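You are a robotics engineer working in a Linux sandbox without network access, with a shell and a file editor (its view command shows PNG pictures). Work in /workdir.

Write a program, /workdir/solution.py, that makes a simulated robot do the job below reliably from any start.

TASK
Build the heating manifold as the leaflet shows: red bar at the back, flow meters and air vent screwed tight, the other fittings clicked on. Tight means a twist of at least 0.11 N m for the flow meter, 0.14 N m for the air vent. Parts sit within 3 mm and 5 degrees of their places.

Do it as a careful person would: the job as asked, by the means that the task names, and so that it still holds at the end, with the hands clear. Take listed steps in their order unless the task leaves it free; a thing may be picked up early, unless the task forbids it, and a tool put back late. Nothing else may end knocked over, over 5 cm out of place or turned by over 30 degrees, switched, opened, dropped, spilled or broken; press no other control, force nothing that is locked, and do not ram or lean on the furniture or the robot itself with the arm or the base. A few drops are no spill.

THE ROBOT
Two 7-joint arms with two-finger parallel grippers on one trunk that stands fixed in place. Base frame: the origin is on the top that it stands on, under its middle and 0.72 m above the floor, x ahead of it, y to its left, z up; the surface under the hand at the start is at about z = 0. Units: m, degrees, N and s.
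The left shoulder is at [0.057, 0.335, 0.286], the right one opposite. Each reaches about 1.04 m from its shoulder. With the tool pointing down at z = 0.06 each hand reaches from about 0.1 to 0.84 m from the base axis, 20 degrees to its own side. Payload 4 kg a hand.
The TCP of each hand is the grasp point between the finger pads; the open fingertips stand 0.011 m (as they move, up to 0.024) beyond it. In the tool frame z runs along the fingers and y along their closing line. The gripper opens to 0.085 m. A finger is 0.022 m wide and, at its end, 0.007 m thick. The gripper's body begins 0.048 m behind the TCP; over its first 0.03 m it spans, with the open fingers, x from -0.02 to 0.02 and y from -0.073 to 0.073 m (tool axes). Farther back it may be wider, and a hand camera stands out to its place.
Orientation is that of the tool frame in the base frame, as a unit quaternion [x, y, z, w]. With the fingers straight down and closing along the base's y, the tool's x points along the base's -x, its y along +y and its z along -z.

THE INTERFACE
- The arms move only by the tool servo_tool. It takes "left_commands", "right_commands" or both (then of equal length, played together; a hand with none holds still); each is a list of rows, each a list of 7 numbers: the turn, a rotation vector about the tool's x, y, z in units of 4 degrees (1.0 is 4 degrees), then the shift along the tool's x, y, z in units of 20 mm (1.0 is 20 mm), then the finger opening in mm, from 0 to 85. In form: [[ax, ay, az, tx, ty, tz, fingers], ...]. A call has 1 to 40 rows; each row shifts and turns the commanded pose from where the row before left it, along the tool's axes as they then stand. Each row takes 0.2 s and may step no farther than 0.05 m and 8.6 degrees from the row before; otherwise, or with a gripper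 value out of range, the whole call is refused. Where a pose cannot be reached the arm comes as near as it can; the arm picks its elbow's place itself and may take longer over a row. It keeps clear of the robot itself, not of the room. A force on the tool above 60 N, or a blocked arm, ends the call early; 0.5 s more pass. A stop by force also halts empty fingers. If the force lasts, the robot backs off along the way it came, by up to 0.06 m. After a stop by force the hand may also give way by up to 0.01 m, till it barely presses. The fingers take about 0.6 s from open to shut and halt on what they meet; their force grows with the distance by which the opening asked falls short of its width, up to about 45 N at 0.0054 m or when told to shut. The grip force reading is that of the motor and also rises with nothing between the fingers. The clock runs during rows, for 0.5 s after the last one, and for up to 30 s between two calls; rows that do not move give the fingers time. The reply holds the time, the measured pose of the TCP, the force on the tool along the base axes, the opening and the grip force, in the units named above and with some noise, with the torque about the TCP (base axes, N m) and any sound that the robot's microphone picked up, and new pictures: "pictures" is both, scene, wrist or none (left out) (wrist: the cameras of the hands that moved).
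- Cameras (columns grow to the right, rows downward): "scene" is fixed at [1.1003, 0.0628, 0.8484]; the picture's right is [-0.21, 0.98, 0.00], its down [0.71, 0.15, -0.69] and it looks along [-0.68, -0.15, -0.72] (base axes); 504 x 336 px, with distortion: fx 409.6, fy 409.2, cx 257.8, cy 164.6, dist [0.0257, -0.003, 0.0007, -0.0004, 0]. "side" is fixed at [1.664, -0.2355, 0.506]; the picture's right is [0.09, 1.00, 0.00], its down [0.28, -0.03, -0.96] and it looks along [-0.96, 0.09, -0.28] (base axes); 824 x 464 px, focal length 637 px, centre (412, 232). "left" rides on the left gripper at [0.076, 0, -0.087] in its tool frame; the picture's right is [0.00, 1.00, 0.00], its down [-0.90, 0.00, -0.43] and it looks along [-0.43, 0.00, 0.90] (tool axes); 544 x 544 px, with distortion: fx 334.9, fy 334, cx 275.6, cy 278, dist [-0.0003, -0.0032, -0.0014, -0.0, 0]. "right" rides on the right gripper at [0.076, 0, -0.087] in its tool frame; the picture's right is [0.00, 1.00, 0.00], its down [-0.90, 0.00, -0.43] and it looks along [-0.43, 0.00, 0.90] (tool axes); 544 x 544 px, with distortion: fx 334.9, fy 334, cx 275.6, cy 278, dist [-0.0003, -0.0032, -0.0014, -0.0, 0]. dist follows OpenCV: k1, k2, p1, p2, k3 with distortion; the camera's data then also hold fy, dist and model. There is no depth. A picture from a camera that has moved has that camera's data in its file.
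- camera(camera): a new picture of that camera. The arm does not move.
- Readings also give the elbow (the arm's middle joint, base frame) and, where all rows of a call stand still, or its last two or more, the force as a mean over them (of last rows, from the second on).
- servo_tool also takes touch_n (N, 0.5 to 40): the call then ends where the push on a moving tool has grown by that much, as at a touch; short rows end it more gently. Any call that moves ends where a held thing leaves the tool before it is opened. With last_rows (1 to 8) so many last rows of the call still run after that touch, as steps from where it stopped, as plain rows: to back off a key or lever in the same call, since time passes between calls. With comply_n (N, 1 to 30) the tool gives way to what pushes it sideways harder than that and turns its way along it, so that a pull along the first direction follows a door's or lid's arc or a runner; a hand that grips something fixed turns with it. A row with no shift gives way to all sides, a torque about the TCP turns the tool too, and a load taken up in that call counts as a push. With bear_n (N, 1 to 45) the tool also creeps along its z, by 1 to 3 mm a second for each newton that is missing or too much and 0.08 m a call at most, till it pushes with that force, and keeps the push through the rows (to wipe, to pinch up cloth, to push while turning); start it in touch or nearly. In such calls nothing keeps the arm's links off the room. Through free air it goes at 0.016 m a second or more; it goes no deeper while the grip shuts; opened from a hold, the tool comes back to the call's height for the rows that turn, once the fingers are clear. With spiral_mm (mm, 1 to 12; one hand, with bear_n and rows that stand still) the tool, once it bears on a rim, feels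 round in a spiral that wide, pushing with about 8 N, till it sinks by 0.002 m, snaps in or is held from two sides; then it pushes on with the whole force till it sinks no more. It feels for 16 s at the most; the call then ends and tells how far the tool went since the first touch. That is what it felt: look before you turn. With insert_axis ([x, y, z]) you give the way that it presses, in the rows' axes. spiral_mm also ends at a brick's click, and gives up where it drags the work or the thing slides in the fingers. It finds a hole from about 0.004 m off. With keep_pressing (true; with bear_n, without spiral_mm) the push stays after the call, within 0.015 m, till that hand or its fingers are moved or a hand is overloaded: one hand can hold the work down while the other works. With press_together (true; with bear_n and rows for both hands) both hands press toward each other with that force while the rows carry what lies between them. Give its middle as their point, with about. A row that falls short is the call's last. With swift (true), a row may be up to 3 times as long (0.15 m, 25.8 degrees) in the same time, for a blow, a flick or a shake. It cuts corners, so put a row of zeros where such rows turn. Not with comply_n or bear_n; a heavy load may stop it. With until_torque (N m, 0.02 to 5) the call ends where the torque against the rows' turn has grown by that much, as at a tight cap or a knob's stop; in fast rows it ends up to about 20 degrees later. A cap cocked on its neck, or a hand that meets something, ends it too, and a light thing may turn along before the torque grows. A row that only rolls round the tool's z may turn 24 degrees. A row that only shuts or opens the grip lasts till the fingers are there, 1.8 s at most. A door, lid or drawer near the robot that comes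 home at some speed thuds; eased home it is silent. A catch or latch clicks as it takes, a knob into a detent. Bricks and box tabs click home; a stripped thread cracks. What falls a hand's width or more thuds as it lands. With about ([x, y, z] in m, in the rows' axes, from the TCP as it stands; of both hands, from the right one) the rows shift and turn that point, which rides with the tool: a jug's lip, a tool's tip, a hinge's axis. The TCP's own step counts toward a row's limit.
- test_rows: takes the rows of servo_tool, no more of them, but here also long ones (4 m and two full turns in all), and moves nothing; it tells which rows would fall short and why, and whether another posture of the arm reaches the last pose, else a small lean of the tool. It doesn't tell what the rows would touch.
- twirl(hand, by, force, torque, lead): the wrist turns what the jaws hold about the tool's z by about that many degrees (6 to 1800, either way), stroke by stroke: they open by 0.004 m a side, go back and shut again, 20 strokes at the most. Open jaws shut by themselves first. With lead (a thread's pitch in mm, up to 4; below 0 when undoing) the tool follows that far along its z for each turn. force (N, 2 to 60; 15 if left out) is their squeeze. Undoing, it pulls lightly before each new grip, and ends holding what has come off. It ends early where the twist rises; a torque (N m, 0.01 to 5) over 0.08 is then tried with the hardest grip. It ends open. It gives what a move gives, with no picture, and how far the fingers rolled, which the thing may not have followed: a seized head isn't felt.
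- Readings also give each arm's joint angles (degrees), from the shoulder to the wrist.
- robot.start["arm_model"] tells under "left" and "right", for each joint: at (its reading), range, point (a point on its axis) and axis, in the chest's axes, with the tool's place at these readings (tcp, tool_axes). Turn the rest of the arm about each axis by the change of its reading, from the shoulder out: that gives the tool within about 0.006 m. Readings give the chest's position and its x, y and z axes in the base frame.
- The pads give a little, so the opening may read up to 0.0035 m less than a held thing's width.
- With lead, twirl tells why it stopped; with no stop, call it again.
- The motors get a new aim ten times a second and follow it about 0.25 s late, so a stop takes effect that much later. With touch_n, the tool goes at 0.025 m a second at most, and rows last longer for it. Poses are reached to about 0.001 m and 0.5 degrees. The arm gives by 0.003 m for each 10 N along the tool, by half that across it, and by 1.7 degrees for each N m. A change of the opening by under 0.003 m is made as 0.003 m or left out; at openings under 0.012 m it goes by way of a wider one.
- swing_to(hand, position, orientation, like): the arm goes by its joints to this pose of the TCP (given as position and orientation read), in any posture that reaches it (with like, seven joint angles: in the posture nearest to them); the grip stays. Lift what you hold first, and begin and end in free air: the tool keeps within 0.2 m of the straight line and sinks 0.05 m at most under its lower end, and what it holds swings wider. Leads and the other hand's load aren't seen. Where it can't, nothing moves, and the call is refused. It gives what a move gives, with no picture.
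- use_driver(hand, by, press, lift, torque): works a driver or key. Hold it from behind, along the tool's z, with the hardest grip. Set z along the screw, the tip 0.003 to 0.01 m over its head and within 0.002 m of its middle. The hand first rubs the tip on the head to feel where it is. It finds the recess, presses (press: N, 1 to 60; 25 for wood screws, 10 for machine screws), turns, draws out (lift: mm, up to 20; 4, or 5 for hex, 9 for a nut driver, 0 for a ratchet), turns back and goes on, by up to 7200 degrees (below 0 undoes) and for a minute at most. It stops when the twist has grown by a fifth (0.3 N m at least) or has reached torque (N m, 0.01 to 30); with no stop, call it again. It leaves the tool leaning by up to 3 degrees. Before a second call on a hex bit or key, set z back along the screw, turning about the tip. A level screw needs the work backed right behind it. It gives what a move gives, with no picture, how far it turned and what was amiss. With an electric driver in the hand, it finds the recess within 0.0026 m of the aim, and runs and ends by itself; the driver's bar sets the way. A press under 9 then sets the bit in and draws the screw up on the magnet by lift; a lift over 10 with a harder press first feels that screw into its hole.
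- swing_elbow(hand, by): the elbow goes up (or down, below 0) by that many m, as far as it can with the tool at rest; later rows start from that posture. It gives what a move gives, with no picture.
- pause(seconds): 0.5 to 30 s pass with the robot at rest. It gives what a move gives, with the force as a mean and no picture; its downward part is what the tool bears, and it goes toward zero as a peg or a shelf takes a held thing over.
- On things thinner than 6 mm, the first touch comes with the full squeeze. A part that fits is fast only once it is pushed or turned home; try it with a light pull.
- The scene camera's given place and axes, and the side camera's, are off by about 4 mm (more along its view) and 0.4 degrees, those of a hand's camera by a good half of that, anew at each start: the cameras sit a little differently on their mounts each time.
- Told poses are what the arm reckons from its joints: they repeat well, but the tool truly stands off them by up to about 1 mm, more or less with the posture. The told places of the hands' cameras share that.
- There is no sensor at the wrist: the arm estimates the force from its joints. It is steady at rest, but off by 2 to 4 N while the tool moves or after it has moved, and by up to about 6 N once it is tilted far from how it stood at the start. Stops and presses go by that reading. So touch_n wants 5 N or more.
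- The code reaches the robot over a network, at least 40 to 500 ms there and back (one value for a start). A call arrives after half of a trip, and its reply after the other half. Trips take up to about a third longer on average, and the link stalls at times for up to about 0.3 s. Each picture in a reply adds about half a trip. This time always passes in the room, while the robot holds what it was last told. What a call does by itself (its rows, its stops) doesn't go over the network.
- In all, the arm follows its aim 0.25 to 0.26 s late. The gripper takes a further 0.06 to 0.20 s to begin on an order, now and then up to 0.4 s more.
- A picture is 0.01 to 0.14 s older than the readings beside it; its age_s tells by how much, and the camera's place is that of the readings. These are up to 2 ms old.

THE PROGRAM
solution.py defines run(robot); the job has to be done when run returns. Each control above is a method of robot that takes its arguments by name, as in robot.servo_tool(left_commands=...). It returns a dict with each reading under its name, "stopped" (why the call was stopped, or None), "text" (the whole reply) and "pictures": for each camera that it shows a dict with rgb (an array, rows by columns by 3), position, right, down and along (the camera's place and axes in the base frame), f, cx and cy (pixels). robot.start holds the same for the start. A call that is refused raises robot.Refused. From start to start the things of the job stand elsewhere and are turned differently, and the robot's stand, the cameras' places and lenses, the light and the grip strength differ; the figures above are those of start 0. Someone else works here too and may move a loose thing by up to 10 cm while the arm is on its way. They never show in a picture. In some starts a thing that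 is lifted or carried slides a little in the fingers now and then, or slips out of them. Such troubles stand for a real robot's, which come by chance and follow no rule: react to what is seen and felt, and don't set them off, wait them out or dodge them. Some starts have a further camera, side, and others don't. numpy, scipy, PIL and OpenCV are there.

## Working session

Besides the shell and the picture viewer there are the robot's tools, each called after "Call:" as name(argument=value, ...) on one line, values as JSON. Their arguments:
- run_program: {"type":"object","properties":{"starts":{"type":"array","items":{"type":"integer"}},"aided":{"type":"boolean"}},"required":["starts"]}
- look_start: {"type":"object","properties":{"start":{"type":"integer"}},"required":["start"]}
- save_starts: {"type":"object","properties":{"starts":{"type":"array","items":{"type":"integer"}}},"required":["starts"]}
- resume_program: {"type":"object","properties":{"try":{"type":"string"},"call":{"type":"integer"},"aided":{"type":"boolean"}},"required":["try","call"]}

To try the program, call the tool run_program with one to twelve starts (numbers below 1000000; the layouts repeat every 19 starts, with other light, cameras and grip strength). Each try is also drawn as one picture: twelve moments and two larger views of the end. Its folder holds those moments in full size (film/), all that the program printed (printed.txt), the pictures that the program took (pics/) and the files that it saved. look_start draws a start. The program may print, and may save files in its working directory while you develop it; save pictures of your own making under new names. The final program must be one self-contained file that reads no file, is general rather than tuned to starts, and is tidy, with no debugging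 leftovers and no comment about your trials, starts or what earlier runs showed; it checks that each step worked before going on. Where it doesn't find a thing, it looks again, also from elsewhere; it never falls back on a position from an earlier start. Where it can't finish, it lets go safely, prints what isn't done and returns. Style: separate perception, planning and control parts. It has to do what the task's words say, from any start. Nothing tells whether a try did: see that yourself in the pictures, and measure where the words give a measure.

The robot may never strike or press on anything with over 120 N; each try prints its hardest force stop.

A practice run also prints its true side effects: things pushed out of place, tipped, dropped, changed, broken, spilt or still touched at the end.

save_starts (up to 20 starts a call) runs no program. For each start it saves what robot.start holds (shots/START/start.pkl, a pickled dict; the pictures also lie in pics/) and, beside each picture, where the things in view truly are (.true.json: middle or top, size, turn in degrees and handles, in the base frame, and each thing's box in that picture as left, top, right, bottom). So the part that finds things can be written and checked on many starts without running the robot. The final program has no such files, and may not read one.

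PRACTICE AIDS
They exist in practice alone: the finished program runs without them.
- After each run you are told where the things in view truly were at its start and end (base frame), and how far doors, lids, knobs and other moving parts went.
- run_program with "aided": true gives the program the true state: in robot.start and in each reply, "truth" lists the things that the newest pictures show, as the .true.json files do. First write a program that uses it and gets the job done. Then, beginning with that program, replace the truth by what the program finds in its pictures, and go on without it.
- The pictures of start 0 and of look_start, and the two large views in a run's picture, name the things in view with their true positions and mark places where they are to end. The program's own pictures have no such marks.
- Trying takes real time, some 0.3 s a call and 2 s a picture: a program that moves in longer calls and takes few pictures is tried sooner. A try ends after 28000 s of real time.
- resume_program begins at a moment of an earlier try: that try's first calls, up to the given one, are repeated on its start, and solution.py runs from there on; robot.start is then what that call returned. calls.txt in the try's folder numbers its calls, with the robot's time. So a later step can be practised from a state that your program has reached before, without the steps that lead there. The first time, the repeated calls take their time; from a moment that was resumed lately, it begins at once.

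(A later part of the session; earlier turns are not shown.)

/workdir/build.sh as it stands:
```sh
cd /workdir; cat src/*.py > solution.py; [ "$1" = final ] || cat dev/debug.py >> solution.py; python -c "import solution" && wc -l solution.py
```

```bash
cd /workdir; cat src/20_perception.py src/25_detect.py
```

```text
# ======================================================================================
# Perception: fit the outlines of the solids to the edges in the pictures
# ======================================================================================

class View:
    """A picture freed of lens distortion, with the place of its camera."""

    def __init__(self, picture, mount=np.eye(4), blockers=()):
        self.focal = np.array([picture["f"], picture.get("fy", picture["f"])])
        self.centre = np.array([picture["cx"], picture["cy"]])
        matrix = np.vstack([np.c_[np.diag(self.focal), self.centre], [0, 0, 1]])
        lens = np.array(picture.get("dist", np.zeros(5)), float)
        self.rgb = cv2.undistort(np.asarray(picture["rgb"], np.float32), matrix, lens)
        self.size = np.array(self.rgb.shape[1::-1])
        self.log = cv2.GaussianBlur(np.log(np.maximum(self.rgb, 0) + 20), (0, 0), 1.2)
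        self.slope = np.concatenate(np.gradient(self.log, axis=(1, 0)), axis=2)
        axes = np.array([picture["right"], picture["down"], picture["along"]]).T
        self.told = pose_of(1000 * np.array(picture["position"]), axes)
        self.pose = self.told @ mount
        self.blockers = list(blockers)

    def project(self, points):
        """The pixels of these points, and which of them lie within the picture."""
        local = apply(inverse(self.pose), points)
        pixels = local[..., :2] / np.maximum(local[..., 2:], 1.0) * self.focal + self.centre
        return pixels, (local[..., 2] > 20) & ((pixels > 5) & (pixels < self.size - 6)).all(-1)

    @staticmethod
    def sample(image, pixels):
        return cv2.remap(image, pixels.astype(np.float32), None, cv2.INTER_LINEAR, borderMode=cv2.BORDER_REPLICATE)


def cast(eye, points, bodies):
    """For the rays from the eye through the points: how far before its point each first meets
    one of the bodies (pairs of shape and pose), and the tone that it meets there."""
    lengths = np.linalg.norm(points - eye, axis=1)
    first, tones = np.full(len(points), np.inf), np.zeros((len(points), 3))
    for shape, pose in bodies:
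        start = apply(inverse(pose), eye)
        rays = (points - eye) / lengths[:, None] @ pose[:3, :3]
        for solid in shape.solids:
            to_centre = solid.centre - start
            near = np.flatnonzero(to_centre @ to_centre - (rays @ to_centre) ** 2 < solid.radius ** 2)
            if not len(near):
                continue
            rate = rays[near] @ solid.planes[:, :3].T + 1e-12
            crossing = -(solid.planes[:, :3] @ start + solid.planes[:, 3]) / rate
            enter = np.where(rate < 0, crossing, -np.inf).max(1)
            leave = np.where(rate > 0, crossing, np.inf).min(1)
            hit = (0 < enter) & (enter < leave) & (enter < first[near])
            first[near[hit]], tones[near[hit]] = enter[hit], solid.tone
    return lengths - first, tones


def outline(shape, pose, view, others=()):
    """The visible colour boundaries of a shape: their points, their outward normals in the
    picture, and the change of colour from outside to inside."""
    eye = view.pose[:3, 3]
    points, along, one, two, tones = shape.edges.transpose(1, 0, 2)
    sight = apply(inverse(pose), eye) - points
    keep = ((one * sight).sum(1) * (two * sight).sum(1) < 0) & view.project(apply(pose, points))[1]
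    outward = unit(np.cross(along[keep], sight[keep]))
    outward *= np.sign((outward * (one + two)[keep]).sum(1))[:, None]
    points, outward = apply(pose, points[keep]), outward @ pose[:3, :3].T
    hidden_by, behind = cast(eye, points + 0.4 * outward, [(shape, pose), *others, *view.blockers])
    contrast = tones[keep] - behind
    seen = (hidden_by < 1.5) & contrast.any(1)
    return points[seen], unit(outward[seen] @ view.pose[:3, :2]), unit(contrast[seen])


def sweep(shape, pose, view, offsets, others=()):
    """Tries the shape at all these offsets; gives the best pose and its score (1 at most)."""
    points, normals, contrast = outline(shape, pose, view, others)
    if len(points) < 12:
        return pose, 0.0
    some = np.linspace(0, len(points) - 1, min(len(points), 120)).astype(int)
    pixels, inside = view.project(points[some] + offsets[:, None])
    column, row = np.moveaxis(np.where(inside[..., None], pixels + 0.5, 0).astype(int), -1, 0)
    wanted = -(normals[some, :, None] * contrast[some, None, :]).reshape(-1, 6)
    strength = np.einsum("onk,nk->on", view.slope[row, column], wanted)
    scores = (np.tanh(strength / 0.12) * inside).mean(1)
    return shift(*offsets[scores.argmax()]) @ pose, scores.max()


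def grid(reach, step, first=(1, 0, 0), second=(0, 1, 0)):
    steps = np.arange(-reach, reach + 1e-6, step)
    return np.array(list(product(steps, steps))) @ np.array([first, second], float)


def measure_edges(view, points, normals, contrast, reach):
    """How many pixels along its normal the strongest fitting edge lies from each point of an
    outline (NaN where there is none), and how clear that edge is, from 0 to 1."""
    steps = np.arange(-reach - 1, reach + 1.01, 0.25)
    colours = view.sample(view.rgb, view.project(points)[0][:, None] + steps[:, None] * normals[:, None])
    profile = np.einsum("nsk,nk->ns", colours, contrast) / (colours.mean((1, 2))[:, None] + 20)
    fall = cv2.GaussianBlur(-4 * np.gradient(profile, axis=1), (13, 1), 2.5)
    best = fall[:, 4:-4].argmax(1) + 4
    before, peak, after = (fall[np.arange(len(best)), best + k] for k in (-1, 0, 1))
    offsets = steps[best] + 0.125 * (before - after) / np.minimum(before - 2 * peak + after, -1e-9)
    return np.where((peak > 0.05) & (peak >= before) & (peak >= after), offsets, np.nan), np.tanh(peak / 0.12)


@dataclass
class Fit:
    pose: np.ndarray
    support: float      # the share of the visible outline that lies on clear edges in the pictures
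    mount: np.ndarray   # the correction of the camera's place, where that was fitted too


def align(shape, pose, views, spread, others=(), axes=None, mount_spread=None, reaches=(4, 3, 2, 2)):
    """Moves the shape till its outlines lie on the edges in the views. The spread tells how far
    it is likely to be off, along and about the given axes (the base's if left out)."""
    frame = shift(*apply(pose, shape.centre))
    if axes is not None:
        frame[:3, :3] = axes[:3, :3]
    prior = np.r_[spread, mount_spread or np.zeros(6)] + 1e-6
    state, start = np.zeros(12), inverse(frame) @ pose
    mount, support = np.eye(4), 0.0
    for reach in reaches:
        slopes, edges = [], []
        for view in views:
            points, normals, contrast = outline(shape, pose, view, others)
            if not len(points):
                continue
            eye, camera_axes = view.pose[:3, 3], view.pose[:3, :3]
            local = (points - eye) @ camera_axes
            across = normals * view.focal / local[:, 2:]
            pull = np.c_[across, -(across * local[:, :2]).sum(1) / local[:, 2]] @ camera_axes.T
            slopes.append(np.c_[pull @ frame[:3, :3],
                                np.radians(np.cross(points - frame[:3, 3], pull)) @ frame[:3, :3],
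                                -pull @ camera_axes, -np.radians(np.cross(points - eye, pull)) @ camera_axes])
            edges.append(measure_edges(view, points, normals, contrast, reach))
        if not slopes:
            return Fit(pose, 0.0, mount)
        slopes, (offsets, clearness) = np.concatenate(slopes), np.concatenate(edges, axis=1)
        found = np.isfinite(offsets)
        step = np.zeros(12)
        for tolerance in np.geomspace(reach, 0.6, 5):
            weighted = slopes[found].T / (1 + ((offsets - slopes @ step)[found] / tolerance) ** 2)
            step = np.linalg.solve(weighted @ slopes[found] + np.diag(prior ** -2),
                                   weighted @ offsets[found] - state / prior ** 2)
        pixels_per_mm = np.linalg.norm(slopes[:, :3], axis=1)
        close = np.abs(offsets - slopes @ step) < np.maximum(1.2, 0.6 * pixels_per_mm)
        support = clearness[close].sum() / (len(offsets) + 15)
        state += step
        pose = frame @ shift(*state[:3]) @ turn(*state[3:6]) @ start
        if mount_spread:
            mount = shift(*state[6:9]) @ turn(*state[9:])
            for view in views:
                view.pose = view.told @ mount
    return Fit(pose, support, mount)


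SURE = 0.4      # the support from which a find is believed
LIKELY = 0.27   # the same for a part that is expected there


@dataclass
class Area:
    """A level rectangle, given in a frame."""
    frame: np.ndarray
    xs: tuple
    ys: tuple


def spots(view, area, colour, radius, height, count):
    """The places in the area that look most like a patch of this colour at this height."""
    step = max(1.0, radius / 5)
    x, y = np.meshgrid(np.arange(*area.xs, step), np.arange(*area.ys, step))
    points = apply(area.frame, np.stack([x, y, np.zeros_like(x)], -1))
    points[..., 2] = height
    pixels, inside = view.project(points)
    tone = view.sample(view.log @ np.float32(TONES[colour]), pixels)
    inner, outer = (cv2.GaussianBlur(tone, (0, 0), share * radius / step) for share in (0.5, 1.3))
    strength = (inner - outer) * inside
    peaks = (strength == cv2.dilate(strength, np.ones((5, 5), np.uint8))) & (strength > 0.03)
    return points[peaks][np.argsort(-strength[peaks])[:count]]


def guesses(kind, view, area, level):
    """Poses of a part standing on this level that would explain the patches of colour in view."""
    found = [spots(view, area, colour, radius, level + place[2], 28) for colour, radius, place in kind.marks]
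    places = np.array([place for _, _, place in kind.marks], float)
    if len(places) == 1:
        yaws = range(0, kind.period, 15) or [bearing(area.frame[:, 0])]
        return [shift(*spot) @ turn(z=yaw) @ shift(*-places[0]) for spot in found[0] for yaw in yaws]
    span = places[1] - places[0]
    return [shift(*(a + b) / 2) @ turn(z=bearing(b - a) - bearing(span)) @ shift(*-places.mean(0))
            for a, b in product(*found) if abs(np.linalg.norm(b - a) / np.linalg.norm(span) - 1) < 0.12]


def distinct(kind, scored, least):
    """Of poses with their scores: the good ones, best first, without near repeats."""
    kept, middle = [], shift(*kind.shape.centre)
    for pose, score in sorted(scored, key=lambda item: -item[1]):
        if score >= least and all(distance(pose @ middle, other @ middle) > 14 for other, _ in kept):
            kept.append((pose, score))
    return kept


def standing_spread(kind):
    return [5, 5, 0.3, 0, 0, 8 if kind.period else 0]


def lies_free(pose, others):
    """Whether a part at this pose would be clear of the others, seen from above."""
    foot = apply(pose, [(0, 0, 3)])
    return cast(foot[0] + (0, 0, 500), foot, others)[0][0] < 0


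def detect(kind, views, area, level, others=()):
    """The poses of all parts of a kind that stand on this level in the area, the surest first."""
    scored = []
    for view in views:
        swept = [sweep(kind.shape, pose, view, grid(7.5, 1.5), others) for pose in guesses(kind, view, area, level)]
        for pose, _ in distinct(kind, swept, 0.25):
            fit = align(kind.shape, pose, [view], standing_spread(kind), others, reaches=(5, 4, 3))
            scored.append((fit.pose, fit.support))
    fits = [align(kind.shape, pose, views, standing_spread(kind), others, reaches=(3, 2, 2))
            for pose, _ in distinct(kind, scored, 0.25)]
    return [at_height(pose, level) for pose, _ in distinct(kind, [(fit.pose, fit.support) for fit in fits], SURE)
            if lies_free(pose, others)]


def locate(kind, pose, views, others=(), reach=12):
    """The pose of a part that is expected near this one, or None if it is not there."""
    start, _ = sweep(kind.shape, pose, views[0], grid(reach, 1.0), others)
    fit = align(kind.shape, start, views, standing_spread(kind), others)
    return at_height(fit.pose, pose[2, 3]) if fit.support >= LIKELY else None


def locate_held(kind, pose, view, tool):
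    """The pose of a part in the fingers, and whether it has slid or swung between the pads."""
    settled = align(kind.shape, pose, [view], [1, 1, 0.01, 0, 0, 0.3 * bool(kind.period)], reaches=(5, 4, 3, 3))
    hinge = pose_of(apply(pose, kind.hold), tool[:3, :3])
    slides = grid(12, 1.0, tool[:3, 0], tool[:3, 2])
    swept = [sweep(kind.shape, hinge @ turn(y=swing) @ inverse(hinge) @ pose, view, slides)
             for swing in (0, -6, 6, -12, 12, -20, 20)]
    starts = [pose, max(swept, key=lambda item: item[1])[0]]
    slid = max((align(kind.shape, start, [view], [4, 0.5, 4, 0.2, 6, 0.2], axes=tool) for start in starts),
               key=lambda fit: fit.support)
    if slid.support > max(LIKELY, settled.support + 0.1):
        return slid.pose, True
    return (settled.pose if settled.support > LIKELY else pose), False


def calibrate(kind, pose, views):
    """How a hand's camera really sits on its mount, from views of one thing at several turns
    and heights of the hand. Gives that correction, or None, and the pose of the thing."""
    spread, mount_spread = [10, 10, 0.05, 0, 0, 2], [3, 3, 3, 0.4, 0.4, 0.4]
    seen = [sweep(kind.shape, pose, view, grid(24, 1.5))[0] for view in views]
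    pose = shift(*np.mean([each[:3, 3] for each in seen], 0) - pose[:3, 3]) @ pose
    fit = align(kind.shape, pose, views, spread, mount_spread=mount_spread, reaches=(14, 10, 7, 5, 3, 2, 2))
    return (fit.mount if fit.support >= SURE else None), at_height(fit.pose, pose[2, 3])
```

```bash
cd /workdir; cat src/30_planning.py src/40_control.py
```

```text
# ======================================================================================
# Planning: which arm takes which part, with what grasp, and along which way
# ======================================================================================

DOWN = turn(y=180)          # the tool pointing straight down, closing along y
HIGH = 385.0                # a height of the TCP that clears the leaflet
ROLL_LIMIT = 160.0          # how far the last joint may be planned to turn
FINGER_ROOM = 16.0          # how much wider than a part the fingers open


@dataclass(eq=False)
class Part:
    kind: Kind
    pose: np.ndarray
    seat: Seat = None       # set once it is fitted

    @property
    def body(self):
        return self.kind.shape, self.pose


class Reach:
    """What one arm can reach, from the lengths of its links."""

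    def __init__(self, start, side):
        model = start["arm_model"][side]
        points = np.array([*model["point"], model["tcp"]]) @ np.array(start["chest axes"]) + start["chest position"]
        self.shoulder, elbow, wrist, tcp = 1000 * points[[1, 3, 5, 7]]
        self.longest = np.linalg.norm(elbow - self.shoulder) + np.linalg.norm(wrist - elbow)
        self.hand_length = np.linalg.norm(tcp - wrist)
        self.roll_sign = np.sign(np.dot(model["axis"][6], model["tool_axes"][2]))

    def to_wrist(self, tool):
        return tool[:3, 3] - self.hand_length * tool[:3, 2] - self.shoulder

    def margin(self, tool):
        """How far the wrist stays from being stretched out or folded in."""
        wrist = self.to_wrist(tool)
        return min(self.longest - np.linalg.norm(wrist), np.linalg.norm(wrist[:2]) - 270)

    def strain(self, tool):
        return max(0.0, 70 - self.margin(tool)) ** 2 / 100

    def nearest(self, tool):
        """This pose, moved level toward or away from the shoulder till it is in easy reach."""
        outward = unit(self.to_wrist(tool) * (1, 1, 0))
        moves = (shift(*outward * step) @ tool for step in sorted(range(-500, 500, 10), key=abs))
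        return next((pose for pose in moves if self.margin(pose) > 25), tool)

    def twist(self, tool):
        """An angle that the last joint follows while the tool points more or less down."""
        return bearing(self.to_wrist(tool)) - bearing(tool[:, 1])


class Terrain:
    """A map of heights over the board. The room beyond the board counts as taken up to the
    leaflet's top, and everything is widened by a margin."""
    CELL, CORNER, SIZE = 2.0, np.array([-700.0, -460.0]), (330, 660)

    def __init__(self, frame, parts, floor, margin):
        self.into = inverse(frame)
        self.heights = np.full(self.SIZE, HIGH - 60, np.float32)
        free = np.array([(BOARD_X[0] - 170, BOARD_Y[0] - 170), (BOARD_X[1] + 170, BOARD_Y[1] + 75)])
        cv2.rectangle(self.heights, *self.cells(free).tolist(), floor, -1)
        solids = [apply(self.into @ part.pose, solid.corners) for part in parts for solid in part.kind.shape.solids]
        for corners in sorted(solids, key=lambda corners: corners[:, 2].max()):
            cv2.fillConvexPoly(self.heights, cv2.convexHull(self.cells(corners)), max(floor, corners[:, 2].max()))
        width = 2 * int(margin / self.CELL) + 1
        self.heights = cv2.dilate(self.heights, cv2.getStructuringElement(cv2.MORPH_ELLIPSE, (width, width)))

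    def cells(self, points):
        return np.round((points[:, :2] - self.CORNER) / self.CELL).astype(np.int32)

    def room(self, tool, points):
        """How far these points of the tool frame stay above everything."""
        points = apply(self.into @ tool, points)
        column, row = np.clip(self.cells(points), 0, np.array(self.SIZE[::-1]) - 1).T
        return (points[:, 2] - self.heights[row, column]).min()


def hand_points(opening):
    return hand_shape(round(opening)).edges[::2, 0]


def straight_way(start, goal, spin):
    """Poses along the line from start to goal, turning by the spin about the vertical."""
    lean = rotation_between(start, turn(z=-spin) @ goal)
    count = int(max(np.linalg.norm((goal - start)[:2, 3]) / 20, abs(spin) / 7, np.linalg.norm(lean) / 4)) + 1
    poses = []
    for share in np.linspace(0, 1, count + 1):
        pose = turn(z=share * spin) @ start @ turn(*share * lean)
        pose[:3, 3] = (start + share * (goal - start))[:3, 3]
        poses.append(pose)
    return poses


def route(start, goal, spin, points, terrain):
    """Poses that lead up from the start and over to a place above the goal, with the given
    points of the hand and its load clear of the terrain."""
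    poses = straight_way(start, goal, spin)
    needed = np.array([pose[2, 3] + max(0.0, 12 - terrain.room(pose, points)) for pose in poses])
    heights = np.minimum(np.maximum.accumulate(needed), np.maximum.accumulate(needed[::-1])[::-1])
    heights = maximum_filter1d(heights, 3)
    rise = [at_height(start, z) for z in np.arange(heights[0], start[2, 3] + 3, -15)[::-1]]
    return rise + [at_height(pose, z) for pose, z in zip(poses, heights)]


def grasps(kind):
    """The ways to hold a part: the pose of the tool in the part's frame, and its lean."""
    for yaw, lean in product(range(0, 360, 180 if kind.period else 45), (0, 12, -12, 20, -20, 28, -28, 36, -36)):
        tilt = np.radians(abs(lean))
        depth = (kind.hold[2] - kind.tip_height - 10 * np.sin(tilt)) / np.cos(tilt) - fingertip_reach(kind.width)
        yield shift(*kind.hold) @ turn(z=yaw) @ DOWN @ turn(y=lean) @ shift(z=depth), lean


@dataclass
class Plan:
    arm: "Arm"
    part: Part
    grasp: np.ndarray       # the tool in the part's frame
    place: np.ndarray       # the part in its host's frame, as it is to end
    cost: float


def rank_parts(parts, targets, arms):
    """The parts in the order in which they suit the first target, with the others still to fill."""
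    def strain(part, target):
        return min(sum(arm.reach.strain(shift(*pose[:3, 3]) @ shift(z=90) @ DOWN) for pose in (part.pose, target))
                   for arm in arms) + distance(part.pose, target) / 200
    costs = np.array([[strain(part, target) for part in parts] for target in targets[:len(parts)]])
    best = linear_sum_assignment(costs)[1][0]
    return [parts[i] for i in sorted(range(len(parts)), key=lambda i: (i != best, costs[0, i]))]


def plans(part, seat, host_pose, arms, terrain):
    """The ways to bring a part to its seat, the easiest first."""
    kind, options = part.kind, []
    for arm, (grasp, lean), yaw in product(arms, grasps(kind), range(0, 360, kind.period or 45)):
        place = shift(*seat.place) @ turn(z=yaw)
        ends = part.pose @ grasp, host_pose @ place @ grasp
        rolls = [arm.roll_at(end) for end in ends]
        above = [shift(z=70) @ end for end in ends]
        if max(map(abs, rolls)) > ROLL_LIMIT or min(map(arm.reach.margin, above)) < 8:
            continue
        askew = abs(np.sin(np.radians(bearing((place @ grasp)[:, 1]) - 90)))
        cost = (sum(map(arm.reach.strain, above)) + 4 * abs(lean) + 40 * askew + 30 * (yaw != 0)
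                + sum(abs(roll) for roll in rolls) / 20 + 12 * arm.parked)
        options.append(Plan(arm, part, grasp, place, cost))
    points = hand_points(kind.width + FINGER_ROOM)
    for plan in sorted(options, key=lambda plan: plan.cost):
        if all(terrain.room(pose @ plan.grasp, points) > 0 for pose in (part.pose, host_pose @ plan.place)):
            yield plan


# ======================================================================================
# Control: moving one arm, and what it feels, hears and sees
# ======================================================================================

class Mishap(Exception):
    """A step did not work as planned."""


class Arm:
    STIFFNESS = 3.3         # N for each mm that the aim lies beyond the tool
    MAX_ROWS = 40

    def __init__(self, robot, side):
        self.robot, self.side = robot, side
        self.reach = Reach(robot.start, side)
        self.mount = None   # the correction of its camera's place, once that is measured
        self.parked = False
        self._read(robot.start)
        self.opening = min(self.gap, 85.0)

    def _read(self, reply):
        self.reply = reply
        self.pose = pose_of(1000 * np.array(reply[f"{self.side}_position"]),
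                            Rotation.from_quat(reply[f"{self.side}_orientation"]).as_matrix())
        self.gap = 1000 * reply[f"{self.side}_finger_gap"]
        self.load = reply[f"{self.side}_contact_force"][2]
        self.roll = self.reach.roll_sign * reply[f"{self.side}_joint angles"][6]

    def _call(self, control, **arguments):
        """Gives the reason why the call ended early, if it did."""
        try:
            self._read(control(**arguments))
        except self.robot.Refused as refusal:
            raise Mishap(f"the {self.side} arm refused: {refusal}") from refusal
        return self.reply["stopped"]

    def _servo(self, rows, **options):
        return self._call(self.robot.servo_tool, **{f"{self.side}_commands": rows}, **options)

    def _rows(self, poses, step):
        rows, last = [], self.pose
        for pose in poses:
            rotation = rotation_between(last, pose)
            count = int(max(distance(last, pose) / step, np.linalg.norm(rotation) / 8)) + 1
            for k in range(count):
                axes = (last @ turn(*rotation * k / count))[:3, :3]
                rows.append([*rotation / count / 4, *(pose - last)[:3, 3] @ axes / count / 20, self.opening])
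            last = pose
        return np.array(rows).tolist()

    def _still(self, count):
        return [[0.0] * 6 + [float(self.opening)]] * count

    def heard(self, sound):
        return any(sound in line for line in self.reply["text"].splitlines() if "heard" in line)

    def holds(self, kind):
        return self.opening == 0 and abs(self.gap - kind.width) < 3.5

    def is_at(self, pose, length, angle):
        return distance(self.pose, pose) < length and np.linalg.norm(rotation_between(self.pose, pose)) < angle

    def roll_at(self, tool):
        """About where the last joint would stand with the tool there."""
        return wrap(self.roll + self.reach.twist(tool) - self.reach.twist(self.pose))

    def spin(self, start, goal):
        """The turn about the vertical from start to goal that keeps the last joint within its range."""
        swing = wrap(bearing(self.reach.to_wrist(goal)) - bearing(self.reach.to_wrist(start)))
        return swing - (self.roll_at(goal) - self.roll_at(start))

    def follow(self, poses, step=35.0):
        """Moves through these poses in free air."""
        for path in (poses, poses[-1:]):
            rows = self._rows(path, step) + self._still(2)
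            for first in range(0, len(rows), self.MAX_ROWS):
                if self._servo(rows[first:first + self.MAX_ROWS]):
                    raise Mishap(f"the {self.side} arm was stopped: {self.reply['stopped']}")
            if self.is_at(poses[-1], 5.0, 2.0):
                return
        raise Mishap(f"the {self.side} arm fell short of its aim")

    def lower(self, goal, step=5.0, touch=7.0):
        """Lines up over the goal and goes straight down to it; tells whether it met something."""
        above = at_height(goal, max(self.pose[2, 3] - 1.5, goal[2, 3]))
        length = distance(self.pose, above) + distance(above, goal)
        rows = self._rows([above, above, goal], max(step, length / 30))
        return bool(self._servo(rows + self._still(1), touch_n=touch))

    def nudge(self, x=0.0, y=0.0, z=0.0, step=1.0):
        """Shifts the aim slowly, whatever the tool may be pressing on."""
        return self._servo(self._rows([shift(x, y, z) @ self.pose], step) + self._still(2))

    def press(self, force, lowest):
        """Pushes down harder and harder till something snaps in; tells whether it did. Gives up
        at this force, or where the tool has sunk to the lowest height."""
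        snapped = self.heard("snap")
        for _ in range(12):
            if snapped or self.load > force - 1.5 or self.pose[2, 3] < lowest:
                break
            stopped = self.nudge(z=-np.clip(force - self.load, 4, 11) / self.STIFFNESS)
            snapped = self.heard("snap")
            if stopped:
                break
        self.ease()
        return snapped

    def ease(self):
        """Takes nearly all of the push off."""
        for _ in range(3):
            if self.load > 7:
                self.nudge(z=self.load / self.STIFFNESS, step=4.0)

    def feel_in(self, force):
        """Feels round in a spiral for the hole under the held part, and pushes it in."""
        self._servo(self._still(2), bear_n=force, spiral_mm=4, insert_axis=(-self.pose[2, :3]).tolist())
        snapped = self.heard("snap")
        self.ease()
        return snapped

    def set_fingers(self, opening):
        if opening != self.opening:
            self.opening = float(opening)
            self._servo(self._still(1))

    def twirl(self, by, torque):
        """Screws in what is between the fingers; gives how far they rolled and whether it is tight."""
        self._call(self.robot.twirl, hand=self.side, by=by, force=45, torque=torque, lead=THREAD_PITCH)
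        self.opening = min(self.gap, 85.0)
        return self.reply.get("fingers rolled", 0.0), "torque asked for" in self.reply["text"]

    def raise_elbow(self):
        self._call(self.robot.swing_elbow, hand=self.side, by=0.3)

    def look(self):
        self._servo(self._still(1), pictures="wrist")
        mount = np.eye(4) if self.mount is None else self.mount
        return View(self.reply["pictures"][self.side], mount, [(hand_shape(round(self.gap)), self.pose)])
```

```bash
cd /workdir; cat src/50_job.py; cat dev/debug.py dev/pv.py dev/resume.py
```

```text
# ======================================================================================
# The job
# ======================================================================================

class Job:
    ATTEMPTS = 5

    def __init__(self, robot):
        self.robot = robot
        self.arms = [Arm(robot, side) for side in ("left", "right")]
        self.frame = None       # the plate's frame as first seen, brought down to the table
        self.parts = []
        self.held = None        # the part in the working hand, and the grasp on it
        self.grasp = None

    # ---- what is known -------------------------------------------------------------

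    def host(self, seat):
        return next(part for part in self.parts if part.kind is seat.host)

    def target(self, seat):
        return self.host(seat).pose @ shift(*seat.place)

    def loose(self, kind):
        return [part for part in self.parts if part.kind is kind and not part.seat]

    def open_seats(self):
        return [seat for seat in SEATS if all(part.seat is not seat for part in self.parts)]

    def neighbours(self, part):
        return [other.body for other in self.parts if other is not part and distance(other.pose, part.pose) < 330]

    def terrain(self, without=None, floor=BOARD_TOP + METER.shape.height + 2, margin=16):
        return Terrain(self.frame, [part for part in self.parts if part is not without], floor, margin)

    # ---- getting about -------------------------------------------------------------

    def fly(self, arm, goal):
        """Goes to a pose by way of the free air above everything."""
        start, end = (at_height(pose, max(HIGH, pose[2, 3])) for pose in (arm.pose, goal))
        arm.follow([start, *straight_way(start, end, arm.spin(start, end)), end, goal])

    def travel(self, arm, goal):
        """Goes to a place above the goal, no higher than the things on the way call for."""
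        points = hand_points(arm.gap if self.held else arm.opening)
        if self.held:
            points = np.r_[points, apply(inverse(self.grasp), self.held.kind.shape.corners)]
        arm.follow(route(arm.pose, goal, arm.spin(arm.pose, goal), points, self.terrain(self.held)))

    def pointing_down(self, arm, position, roll):
        """The pose at this position with the tool down and the last joint at this angle."""
        pose = shift(*position) @ DOWN
        return shift(*position) @ turn(z=arm.roll_at(pose) - roll) @ DOWN

    def over_board(self, arm, x, y, z):
        """The pose nearest to this place of the board, closing across the bars."""
        poses = [arm.reach.nearest(self.frame @ shift(x, y, z) @ turn(z=yaw) @ DOWN) for yaw in (0, 180)]
        return min(poses, key=lambda pose: abs(arm.roll_at(pose)))

    def doorway(self, arm):
        """Where an arm comes down over the board and goes up from it."""
        def awkwardness(x):
            return abs(np.linalg.norm((apply(self.frame, (x, -90, 0)) - arm.reach.shoulder)[:2]) - 470)
        return self.over_board(arm, min(range(-350, 300, 25), key=awkwardness), -90, 260)

    def park(self, arm):
        if arm.parked:
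            return
        if arm.mount is not None:
            self.travel(arm, self.doorway(arm))
        shoulder = arm.reach.shoulder
        position = shoulder[0] + 320, shoulder[1] + 270 * np.sign(shoulder[1]), HIGH
        self.fly(arm, self.pointing_down(arm, position, np.clip(arm.roll, -90, 90)))
        arm.parked = True

    def use(self, arm):
        """Makes this the working arm, with the other out of the way."""
        for other in self.arms:
            if other is not arm:
                self.park(other)
        if arm.parked:
            self.fly(arm, self.doorway(arm))
            arm.parked = False
        if arm.mount is None:
            self.calibrate(arm)

    # ---- looking -------------------------------------------------------------------

    def overviews(self):
        """Views of the whole table: from the fixed cameras, then from the hands."""
        for camera in ("scene", "side"):
            if camera in self.robot.start["pictures"]:
                yield View(self.robot.camera(camera=camera)["pictures"][camera])
        for arm in self.arms:
            for x, y in product((550, 330), (300, 100, -100)):
                pose = self.pointing_down(arm, (x, y * np.sign(arm.reach.shoulder[1]), HIGH), 0)
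                arm.parked = False
                self.fly(arm, arm.reach.nearest(pose))
                yield arm.look()
            self.park(arm)

    def find_plate(self):
        for arm in self.arms:
            self.park(arm)
        for view in self.overviews():
            for pose in detect(PLATE, [view], Area(np.eye(4), (0, 1000), (-750, 750)), BOARD_TOP):
                self.parts.append(Part(PLATE, pose))
                self.frame = shift(*pose[:2, 3]) @ turn(z=bearing(pose[:, 0]))
                return
        raise Mishap("the plate is nowhere to be seen")

    def calibrate(self, arm):
        plate = self.parts[0]
        spot = min((apply(self.frame, (x, -50, 240)) for x in range(-130, 120, 20)),
                   key=lambda spot: arm.reach.strain(shift(*spot) @ DOWN))
        views = []
        for drop, rolls in ((0, (-120, -40, 40, 120)), (100, (120, 40, -40, -120))):
            for roll in rolls:
                self.travel(arm, self.pointing_down(arm, spot - (0, 0, drop), roll))
                views.append(arm.look())
        arm.mount, plate.pose = calibrate(PLATE, plate.pose, views)
        if arm.mount is None:
            raise Mishap(f"the {arm.side} camera could not be checked against the plate")

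    def views_from(self, places, height=260):
        """Pictures from above these places of the board, each by the arm that gets there best."""
        def taker(place):
            pose = self.frame @ shift(*place, height) @ DOWN
            return min(self.arms, key=lambda arm: arm.reach.strain(pose) + 12 * arm.parked)
        views = []
        for arm, place in sorted(((taker(place), place) for place in places), key=lambda job: (job[0].parked, job[0].side)):
            self.use(arm)
            arm.set_fingers(85)
            self.travel(arm, self.over_board(arm, *place, height))
            views.append(arm.look())
        return views

    def survey(self, kinds, places):
        """Looks the board over and replaces what is known of the loose parts of these kinds."""
        views = self.views_from(places)
        for kind in kinds:
            self.parts = [part for part in self.parts if part.kind is not kind or part.seat]
            wanted = sum(seat.kind is kind for seat in self.open_seats())
            others = [part.body for part in self.parts]
            poses = detect(kind, views, Area(self.frame, BOARD_X, BOARD_Y), BOARD_TOP + kind.raised, others)
            self.parts += [Part(kind, pose) for pose in poses[:wanted]]

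    def look_again(self, part, views, reach=12):
        pose = locate(part.kind, part.pose, views, self.neighbours(part), reach)
        if pose is None:
            raise Mishap(f"the {part.kind.name} is not where it was")
        part.pose = pose

    def measure_saddles(self, plan):
        """Locates the plate from where the bar is to go: the bar will hide the saddles."""
        arm, plate, views = plan.arm, self.parts[0], []
        tool = at_height(plate.pose @ plan.place @ plan.grasp, 160)
        arm.set_fingers(85)
        for along in (-90, 70):
            self.travel(arm, arm.reach.nearest(shift(*along * plate.pose[:3, 0]) @ tool))
            views.append(arm.look())
        self.look_again(plate, views, reach=4)

    def check_grasp(self, arm, view):
        """Makes sure that the part is still in the hand and notes how it sits; tells whether it has slid."""
        part = self.held
        if not arm.holds(part.kind):
            raise Mishap(f"the {part.kind.name} is not in the fingers")
        part.pose, slid = locate_held(part.kind, arm.pose @ inverse(self.grasp), view, arm.pose)
        self.grasp = inverse(part.pose) @ arm.pose
        return slid

    # ---- the steps of fitting one part ---------------------------------------------

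    def choose(self, seat):
        kind = seat.kind
        targets = [self.target(other) for other in self.open_seats() if other.kind is kind]
        if not self.loose(kind):
            raise Mishap(f"no {kind.name} was seen")
        for part in rank_parts(self.loose(kind), targets, self.arms):
            terrain = self.terrain(part, floor=BOARD_TOP, margin=2)
            for plan in plans(part, seat, self.host(seat).pose, self.arms, terrain):
                return plan
        raise Mishap(f"no {kind.name} can be reached")

    def pick(self, plan):
        arm, part = plan.arm, plan.part
        arm.set_fingers(part.kind.width + FINGER_ROOM)
        self.travel(arm, part.pose @ plan.grasp)
        self.look_again(part, [arm.look()])
        if arm.lower(part.pose @ plan.grasp):
            raise Mishap(f"the fingers met something beside the {part.kind.name}")
        self.look_again(part, [arm.look()], reach=4)
        error = (part.pose @ plan.grasp - arm.pose)[:2, 3]
        if np.linalg.norm(error) > 0.8:
            arm.nudge(*error)
        arm.set_fingers(0)
        if not arm.holds(part.kind):
            raise Mishap(f"the fingers missed the {part.kind.name}")
        self.held, self.grasp = part, inverse(part.pose) @ arm.pose

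    def carry(self, plan, seat):
        """Brings the held part to just above its seat."""
        arm, host, kind = plan.arm, self.host(seat), seat.kind
        goal = host.pose @ plan.place @ self.grasp
        aside = -40 * unit(goal[:3, 0] * (1, 1, 0)) * (host.kind is not PLATE)
        self.travel(arm, shift(*aside) @ goal)
        view = arm.look()
        self.check_grasp(arm, view)
        if host.kind is not PLATE:
            self.look_again(host, [view], reach=3)
        self.travel(arm, host.pose @ plan.place @ self.grasp)
        for _ in range(4):
            if arm.lower(shift(z=kind.entry + 6) @ host.pose @ plan.place @ self.grasp):
                raise Mishap(f"the {kind.name} met something above its seat")
            if not self.check_grasp(arm, arm.look()):
                return

    def insert(self, plan, seat, touch):
        """Lowers the held part till it bears; gives how far it then stands above its seat."""
        plan.arm.lower(shift(z=-4) @ self.host(seat).pose @ plan.place @ self.grasp, step=2, touch=touch)
        return self.height_over_seat(plan.arm, seat)

    def height_over_seat(self, arm, seat):
        """Reckoned at the pads, as the part may have swung between them."""
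        return apply(arm.pose @ inverse(self.grasp), seat.kind.hold)[2] - apply(self.target(seat), seat.kind.hold)[2]

    def set_down(self, plan, seat):
        if self.insert(plan, seat, touch=9) > 3.5:
            plan.arm.feel_in(15)
        if self.height_over_seat(plan.arm, seat) > 3.5:
            raise Mishap(f"the {seat.kind.name} did not go down into its saddles")

    def click_on(self, plan, seat):
        arm = plan.arm
        height = self.insert(plan, seat, touch=7)
        if arm.press(46, lowest=arm.pose[2, 3] - height - 4):
            return
        raise Mishap(f"the {seat.kind.name} did not click")

    def screw_in(self, plan, seat):
        arm, kind = plan.arm, seat.kind
        if self.insert(plan, seat, touch=6) > THREAD_TRAVEL + 3:
            arm.feel_in(10)
        if self.height_over_seat(arm, seat) > THREAD_TRAVEL + 3:
            raise Mishap(f"the {kind.name} did not enter its socket")
        turned = 0.0
        for _ in range(4):
            rolled, tight = arm.twirl(1500, kind.torque)
            turned += rolled
            if tight:
                return
        raise Mishap(f"the {kind.name} did not come tight")

    def let_go(self, arm):
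        arm.ease()
        if self.held:
            arm.set_fingers(self.held.kind.width + 12)
        self.held = None

    def inspect(self, plan, seat):
        arm, part, host = plan.arm, plan.part, self.host(seat)
        part.pose = host.pose @ plan.place
        self.travel(arm, shift(z=30) @ part.pose @ plan.grasp)
        if seat.kind.fastening == "screw":
            arm.raise_elbow()
        self.look_again(part, [arm.look()], reach=4)
        if distance(part.pose, host.pose @ plan.place) > 2.8:
            raise Mishap(f"the {seat.kind.name} does not sit in its place")
        part.seat = seat

    def fetch(self, seat):
        plan = self.choose(seat)
        self.use(plan.arm)
        if seat.host is PLATE:
            self.measure_saddles(plan)
        self.pick(plan)
        return plan

    def back_off(self):
        """Lifts the working hand clear; a part that is still in its fingers stays there."""
        for arm in self.arms:
            if not arm.parked:
                arm.ease()
                if not (self.held and arm.holds(self.held.kind)):
                    self.held = None
                    arm.set_fingers(min(85, arm.gap + 12))
                arm.follow([shift(z=30) @ arm.pose], step=10)

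    def fit(self, seat):
        fasten = {"rest": self.set_down, "click": self.click_on, "screw": self.screw_in}[seat.kind.fastening]
        for attempt in range(self.ATTEMPTS):
            try:
                if attempt:
                    self.back_off()
                if attempt and not self.held:
                    self.survey([seat.kind], [(x, (-75, -140, 0)[attempt % 3]) for x in (-340, -130, 80, 290)])
                if not self.held:
                    plan = self.fetch(seat)
                self.carry(plan, seat)
                fasten(plan, seat)
                self.let_go(plan.arm)
                self.inspect(plan, seat)
                return
            except Mishap as mishap:
                print(f"{seat}: {mishap}")
        raise Mishap(f"gave up on the {seat}")

    def build(self):
        self.find_plate()
        self.survey(dict.fromkeys(seat.kind for seat in SEATS), [(x, -75) for x in (-340, -130, 80, 290)])
        self.assemble()

    def assemble(self):
        for seat in self.open_seats():
            self.fit(seat)
        for arm in self.arms:
            self.park(arm)


def run(robot):
    job = Job(robot)
    job.build()


# ---------------- dev instrumentation ----------------
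import time as _time, traceback as _tb, pickle as _pickle
np.set_printoptions(precision=1, suppress=True, linewidth=200)
_J = [None]
def _b(p):
    j = _J[0]
    q = p if j is None or j.frame is None else inverse(j.frame) @ p
    return q
def _f(p):
    q = _b(p); s = 1 if q[2, 2] > 0 else -1
    return f"({q[0,3]:.1f},{q[1,3]:.1f},{q[2,3]:.1f}|{wrap(bearing(q[:,1])-90):.1f}|{np.degrees(q[0,2])*s:.1f},{np.degrees(q[1,2])*s:.1f})"
def _now():
    j = _J[0]
    return max(a.reply['time'] for a in j.arms) if j else 0
def _truth(kind, pose):
    j = _J[0]; rep = max((a.reply for a in j.arms), key=lambda r: r['time'])
    t = rep.get('truth')
    if not t: return ''
    t = [x for x in t if x['name'] == kind.name]
    if not t: return ''
    c = apply(pose, (-32.2, 0, 20) if 'bar' in kind.name and kind is not CLAMP else (0, 0, kind.shape.height / 2))
    x = min(t, key=lambda x: np.linalg.norm(1000 * np.array(x['centre']) - c))
    return f" err{(c - 1000*np.array(x['centre'])) @ j.frame[:3,:3]} tilt {x['tilt']}"
_servo0 = Arm._servo
def _extra(rep):
    return ' | '.join(x for x in rep['text'].split('\n') if x and not x.startswith(('left_', 'right_', 'time', 'chest', 'left joints', 'right joints', 'pictures'))).replace("the commanded pose now lies on the row's line, as far along as the tool got", '').replace('the force on the tool changed by as much as was asked', 'TOUCH')
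def _show(a, tag):
    l = a.reply; R = np.eye(3) if _J[0].frame is None else _J[0].frame[:3, :3]
    print(f"    {a.side[0]} t{l['time']:.0f} {tag} {_f(a.pose)} F{np.array(l[a.side+'_contact_force'])@R} g{a.gap:.1f} q{np.round(l[a.side+'_joint angles']).astype(int)} {_extra(l)}")
def _servo(self, rows, **kw):
    r = _servo0(self, rows, **kw); _show(self, f"{len(rows)}r " + ','.join(kw)); return r
Arm._servo = _servo
_tw0 = Arm.twirl
def _tw(self, *a, **k):
    r = _tw0(self, *a, **k); _show(self, f'twirl {r}'); return r
Arm.twirl = _tw
_align0 = align
_lastfit = [None]; _fits = []
def align(*a, **k):
    f = _align0(*a, **k); _lastfit[0] = f; _fits.append(f); del _fits[:-5]; return f
_loc0 = locate
def locate(kind, pose, views, *a, **k):
    p = _loc0(kind, pose, views, *a, **k); f = _lastfit[0]
    print(f"  LOC {kind.name} {_f(f.pose)} d{(_b(f.pose)-_b(pose))[:3,3]} s{f.support:.2f}{_truth(kind, f.pose)}"); return p
_lh0 = locate_held
def locate_held(kind, pose, view, tool, *a, **k):
    del _fits[:]
    p, slid = _lh0(kind, pose, view, tool, *a, **k)
    print(f"  HELD {kind.name} {'SLID' if slid else ''} {_f(p)} d{(p-pose)[:3,3]@tool[:3,:3]} rot{rotation_between(pose,p)@(pose[:3,:3].T@tool[:3,:3])}{_truth(kind, p)} s", *[f"{f.support:.2f}" for f in _fits]); return p, slid
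_det0 = detect
def detect(kind, *a, **k):
    t = _time.process_time(); r = _det0(kind, *a, **k); print(f"  DET {kind.name} {_time.process_time()-t:.1f}s", *[_f(p) for p in r]); return r
_cal0 = calibrate
def calibrate(*a, **k):
    r = _cal0(*a, **k); m = _lastfit[0].mount; print('  CAL', np.round(m[:3, 3], 2).tolist(), np.round(rotation_between(np.eye(4), m), 2).tolist(), _f(r[1]), f"s{_lastfit[0].support:.2f}"); return r
_fit0 = Job.fit
def _fit(self, seat):
    print(f"== {seat} t{_now():.1f} real {_time.time()-_T0:.0f}")
    _pickle.dump(dict(frame=self.frame.tolist(), parts=[(p.kind.name, p.pose.tolist(), SEATS.index(p.seat) if p.seat else None) for p in self.parts],
        arms=[(None if a.mount is None else a.mount.tolist(), a.parked, a.opening) for a in self.arms]), open(f'state_{_now():.1f}.pkl', 'wb'))
    return _fit0(self, seat)
Job.fit = _fit
_ch0 = Job.choose
def _ch(self, *a):
    p = _ch0(self, *a); print(f"  PLAN {p.arm.side} part{_f(p.part.pose)} tool{_f(p.part.pose @ p.grasp)} place yaw {bearing(p.place[:,0]):.0f} cost {p.cost:.0f}"); return p
Job.choose = _ch
_mi0 = Mishap.__init__
def _mi(self, *a):
    print('!! MISHAP', *a, f't{_now():.0f}'); _mi0(self, *a)
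Mishap.__init__ = _mi
_ji0 = Job.__init__
def _ji(self, robot):
    _ji0(self, robot); _J[0] = self
Job.__init__ = _ji
_run0 = run
_T0 = _time.time()
_STATE = None
def _resume(self):
    kinds = {s.kind.name: s.kind for s in SEATS}; kinds['plate'] = PLATE
    self.frame = np.array(_STATE['frame'])
    self.parts = [Part(kinds[n], np.array(p), None if i is None else SEATS[i]) for n, p, i in _STATE['parts']]
    for a, (m, parked, opening) in zip(self.arms, _STATE['arms']):
        a.mount = None if m is None else np.array(m); a.parked = parked; a.opening = opening
    self.assemble()
def run(robot):
    if _STATE: Job.build = _resume
    try: _run0(robot)
    except Exception: print(_tb.format_exc())
    print(' ' * 1500 + '\n' + f"END t{_now():.0f} real {_time.time()-_T0:.0f} cpu {_time.process_time():.0f} open {len(_J[0].open_seats())}")
import sys,json,pickle,glob,os,time
sys.path.insert(0,'/workdir')
from sheet import sheet
for f in sorted(glob.glob('/workdir/src/*.py')): exec(compile(open(f).read(),f,'exec'))
np.set_printoptions(precision=2,suppress=True,linewidth=170)
def loadpic(path):
    d=json.load(open(path.replace('.png','.json'))); d['rgb']=cv2.imread(path)[:,:,::-1].copy(); return d
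def draw(view,items,s=2,others=()):
    im=cv2.resize((255*(view.rgb.clip(0,255)[:,:,::-1]/255)**0.8).astype(np.uint8),None,fx=s,fy=s,interpolation=cv2.INTER_CUBIC)
    for shape,pose in items:
        pts,n,c=outline(shape,pose,view,[o for o in list(items)+list(others) if o[1] is not pose])
        if not len(pts): continue
        off=measure_edges(view,pts,n,c,2)[0]
        for p,o in zip(view.project(pts)[0],off):
            cv2.circle(im,tuple(((p+.5)*s*4-2).astype(int)),4,(0,255,0) if abs(o)<1 else (255,0,255),-1,cv2.LINE_AA,2)
    return im
CAM=pose_of((76,0,-87),np.array([[0,1,0],[-0.9032,0,-0.4293],[-0.4293,0,0.9032]]).T)
def board_of(n):
    t=[t for t in json.load(open(f'/workdir/shots/{n}/pics/000_scene.true.json'))['things'] if t['name']=='flow bar'][0]
    return shift(t['centre'][0]*1000,t['centre'][1]*1000,0)@turn(z=t['yaw'])@shift(32.2,128)
def V(run,n,M=np.eye(4),gap=85):
    p=loadpic(f'/workdir/runs/{run}/pics/{n}.png'); v=View(p,M); v.tool=v.told@inverse(CAM); v.blockers=[(hand_shape(gap),v.tool)]; return v
"""usage: resume.py RUN TIME -> appends the state at that time to solution.py, prints the call number"""
import sys,glob,pickle,os
run=glob.glob(f'/workdir/runs/{int(sys.argv[1]):03d}_*')[0]; t=float(sys.argv[2])
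fs=glob.glob(run+'/**/state_*.pkl',recursive=True)
f=min(fs,key=lambda f:abs(float(os.path.basename(f)[6:-4])-t)); t=float(os.path.basename(f)[6:-4])
calls=[l.split() for l in open(run+'/calls.txt') if l[0].isdigit()]
c=min(calls,key=lambda c:abs(float(c[1])-t))
os.system('sh /workdir/build.sh')
open('/workdir/solution.py','a').write(f"\n_STATE = {pickle.load(open(f,'rb'))!r}\n")
print(run.replace('/workdir/',''),'call',c,'state',t)
```

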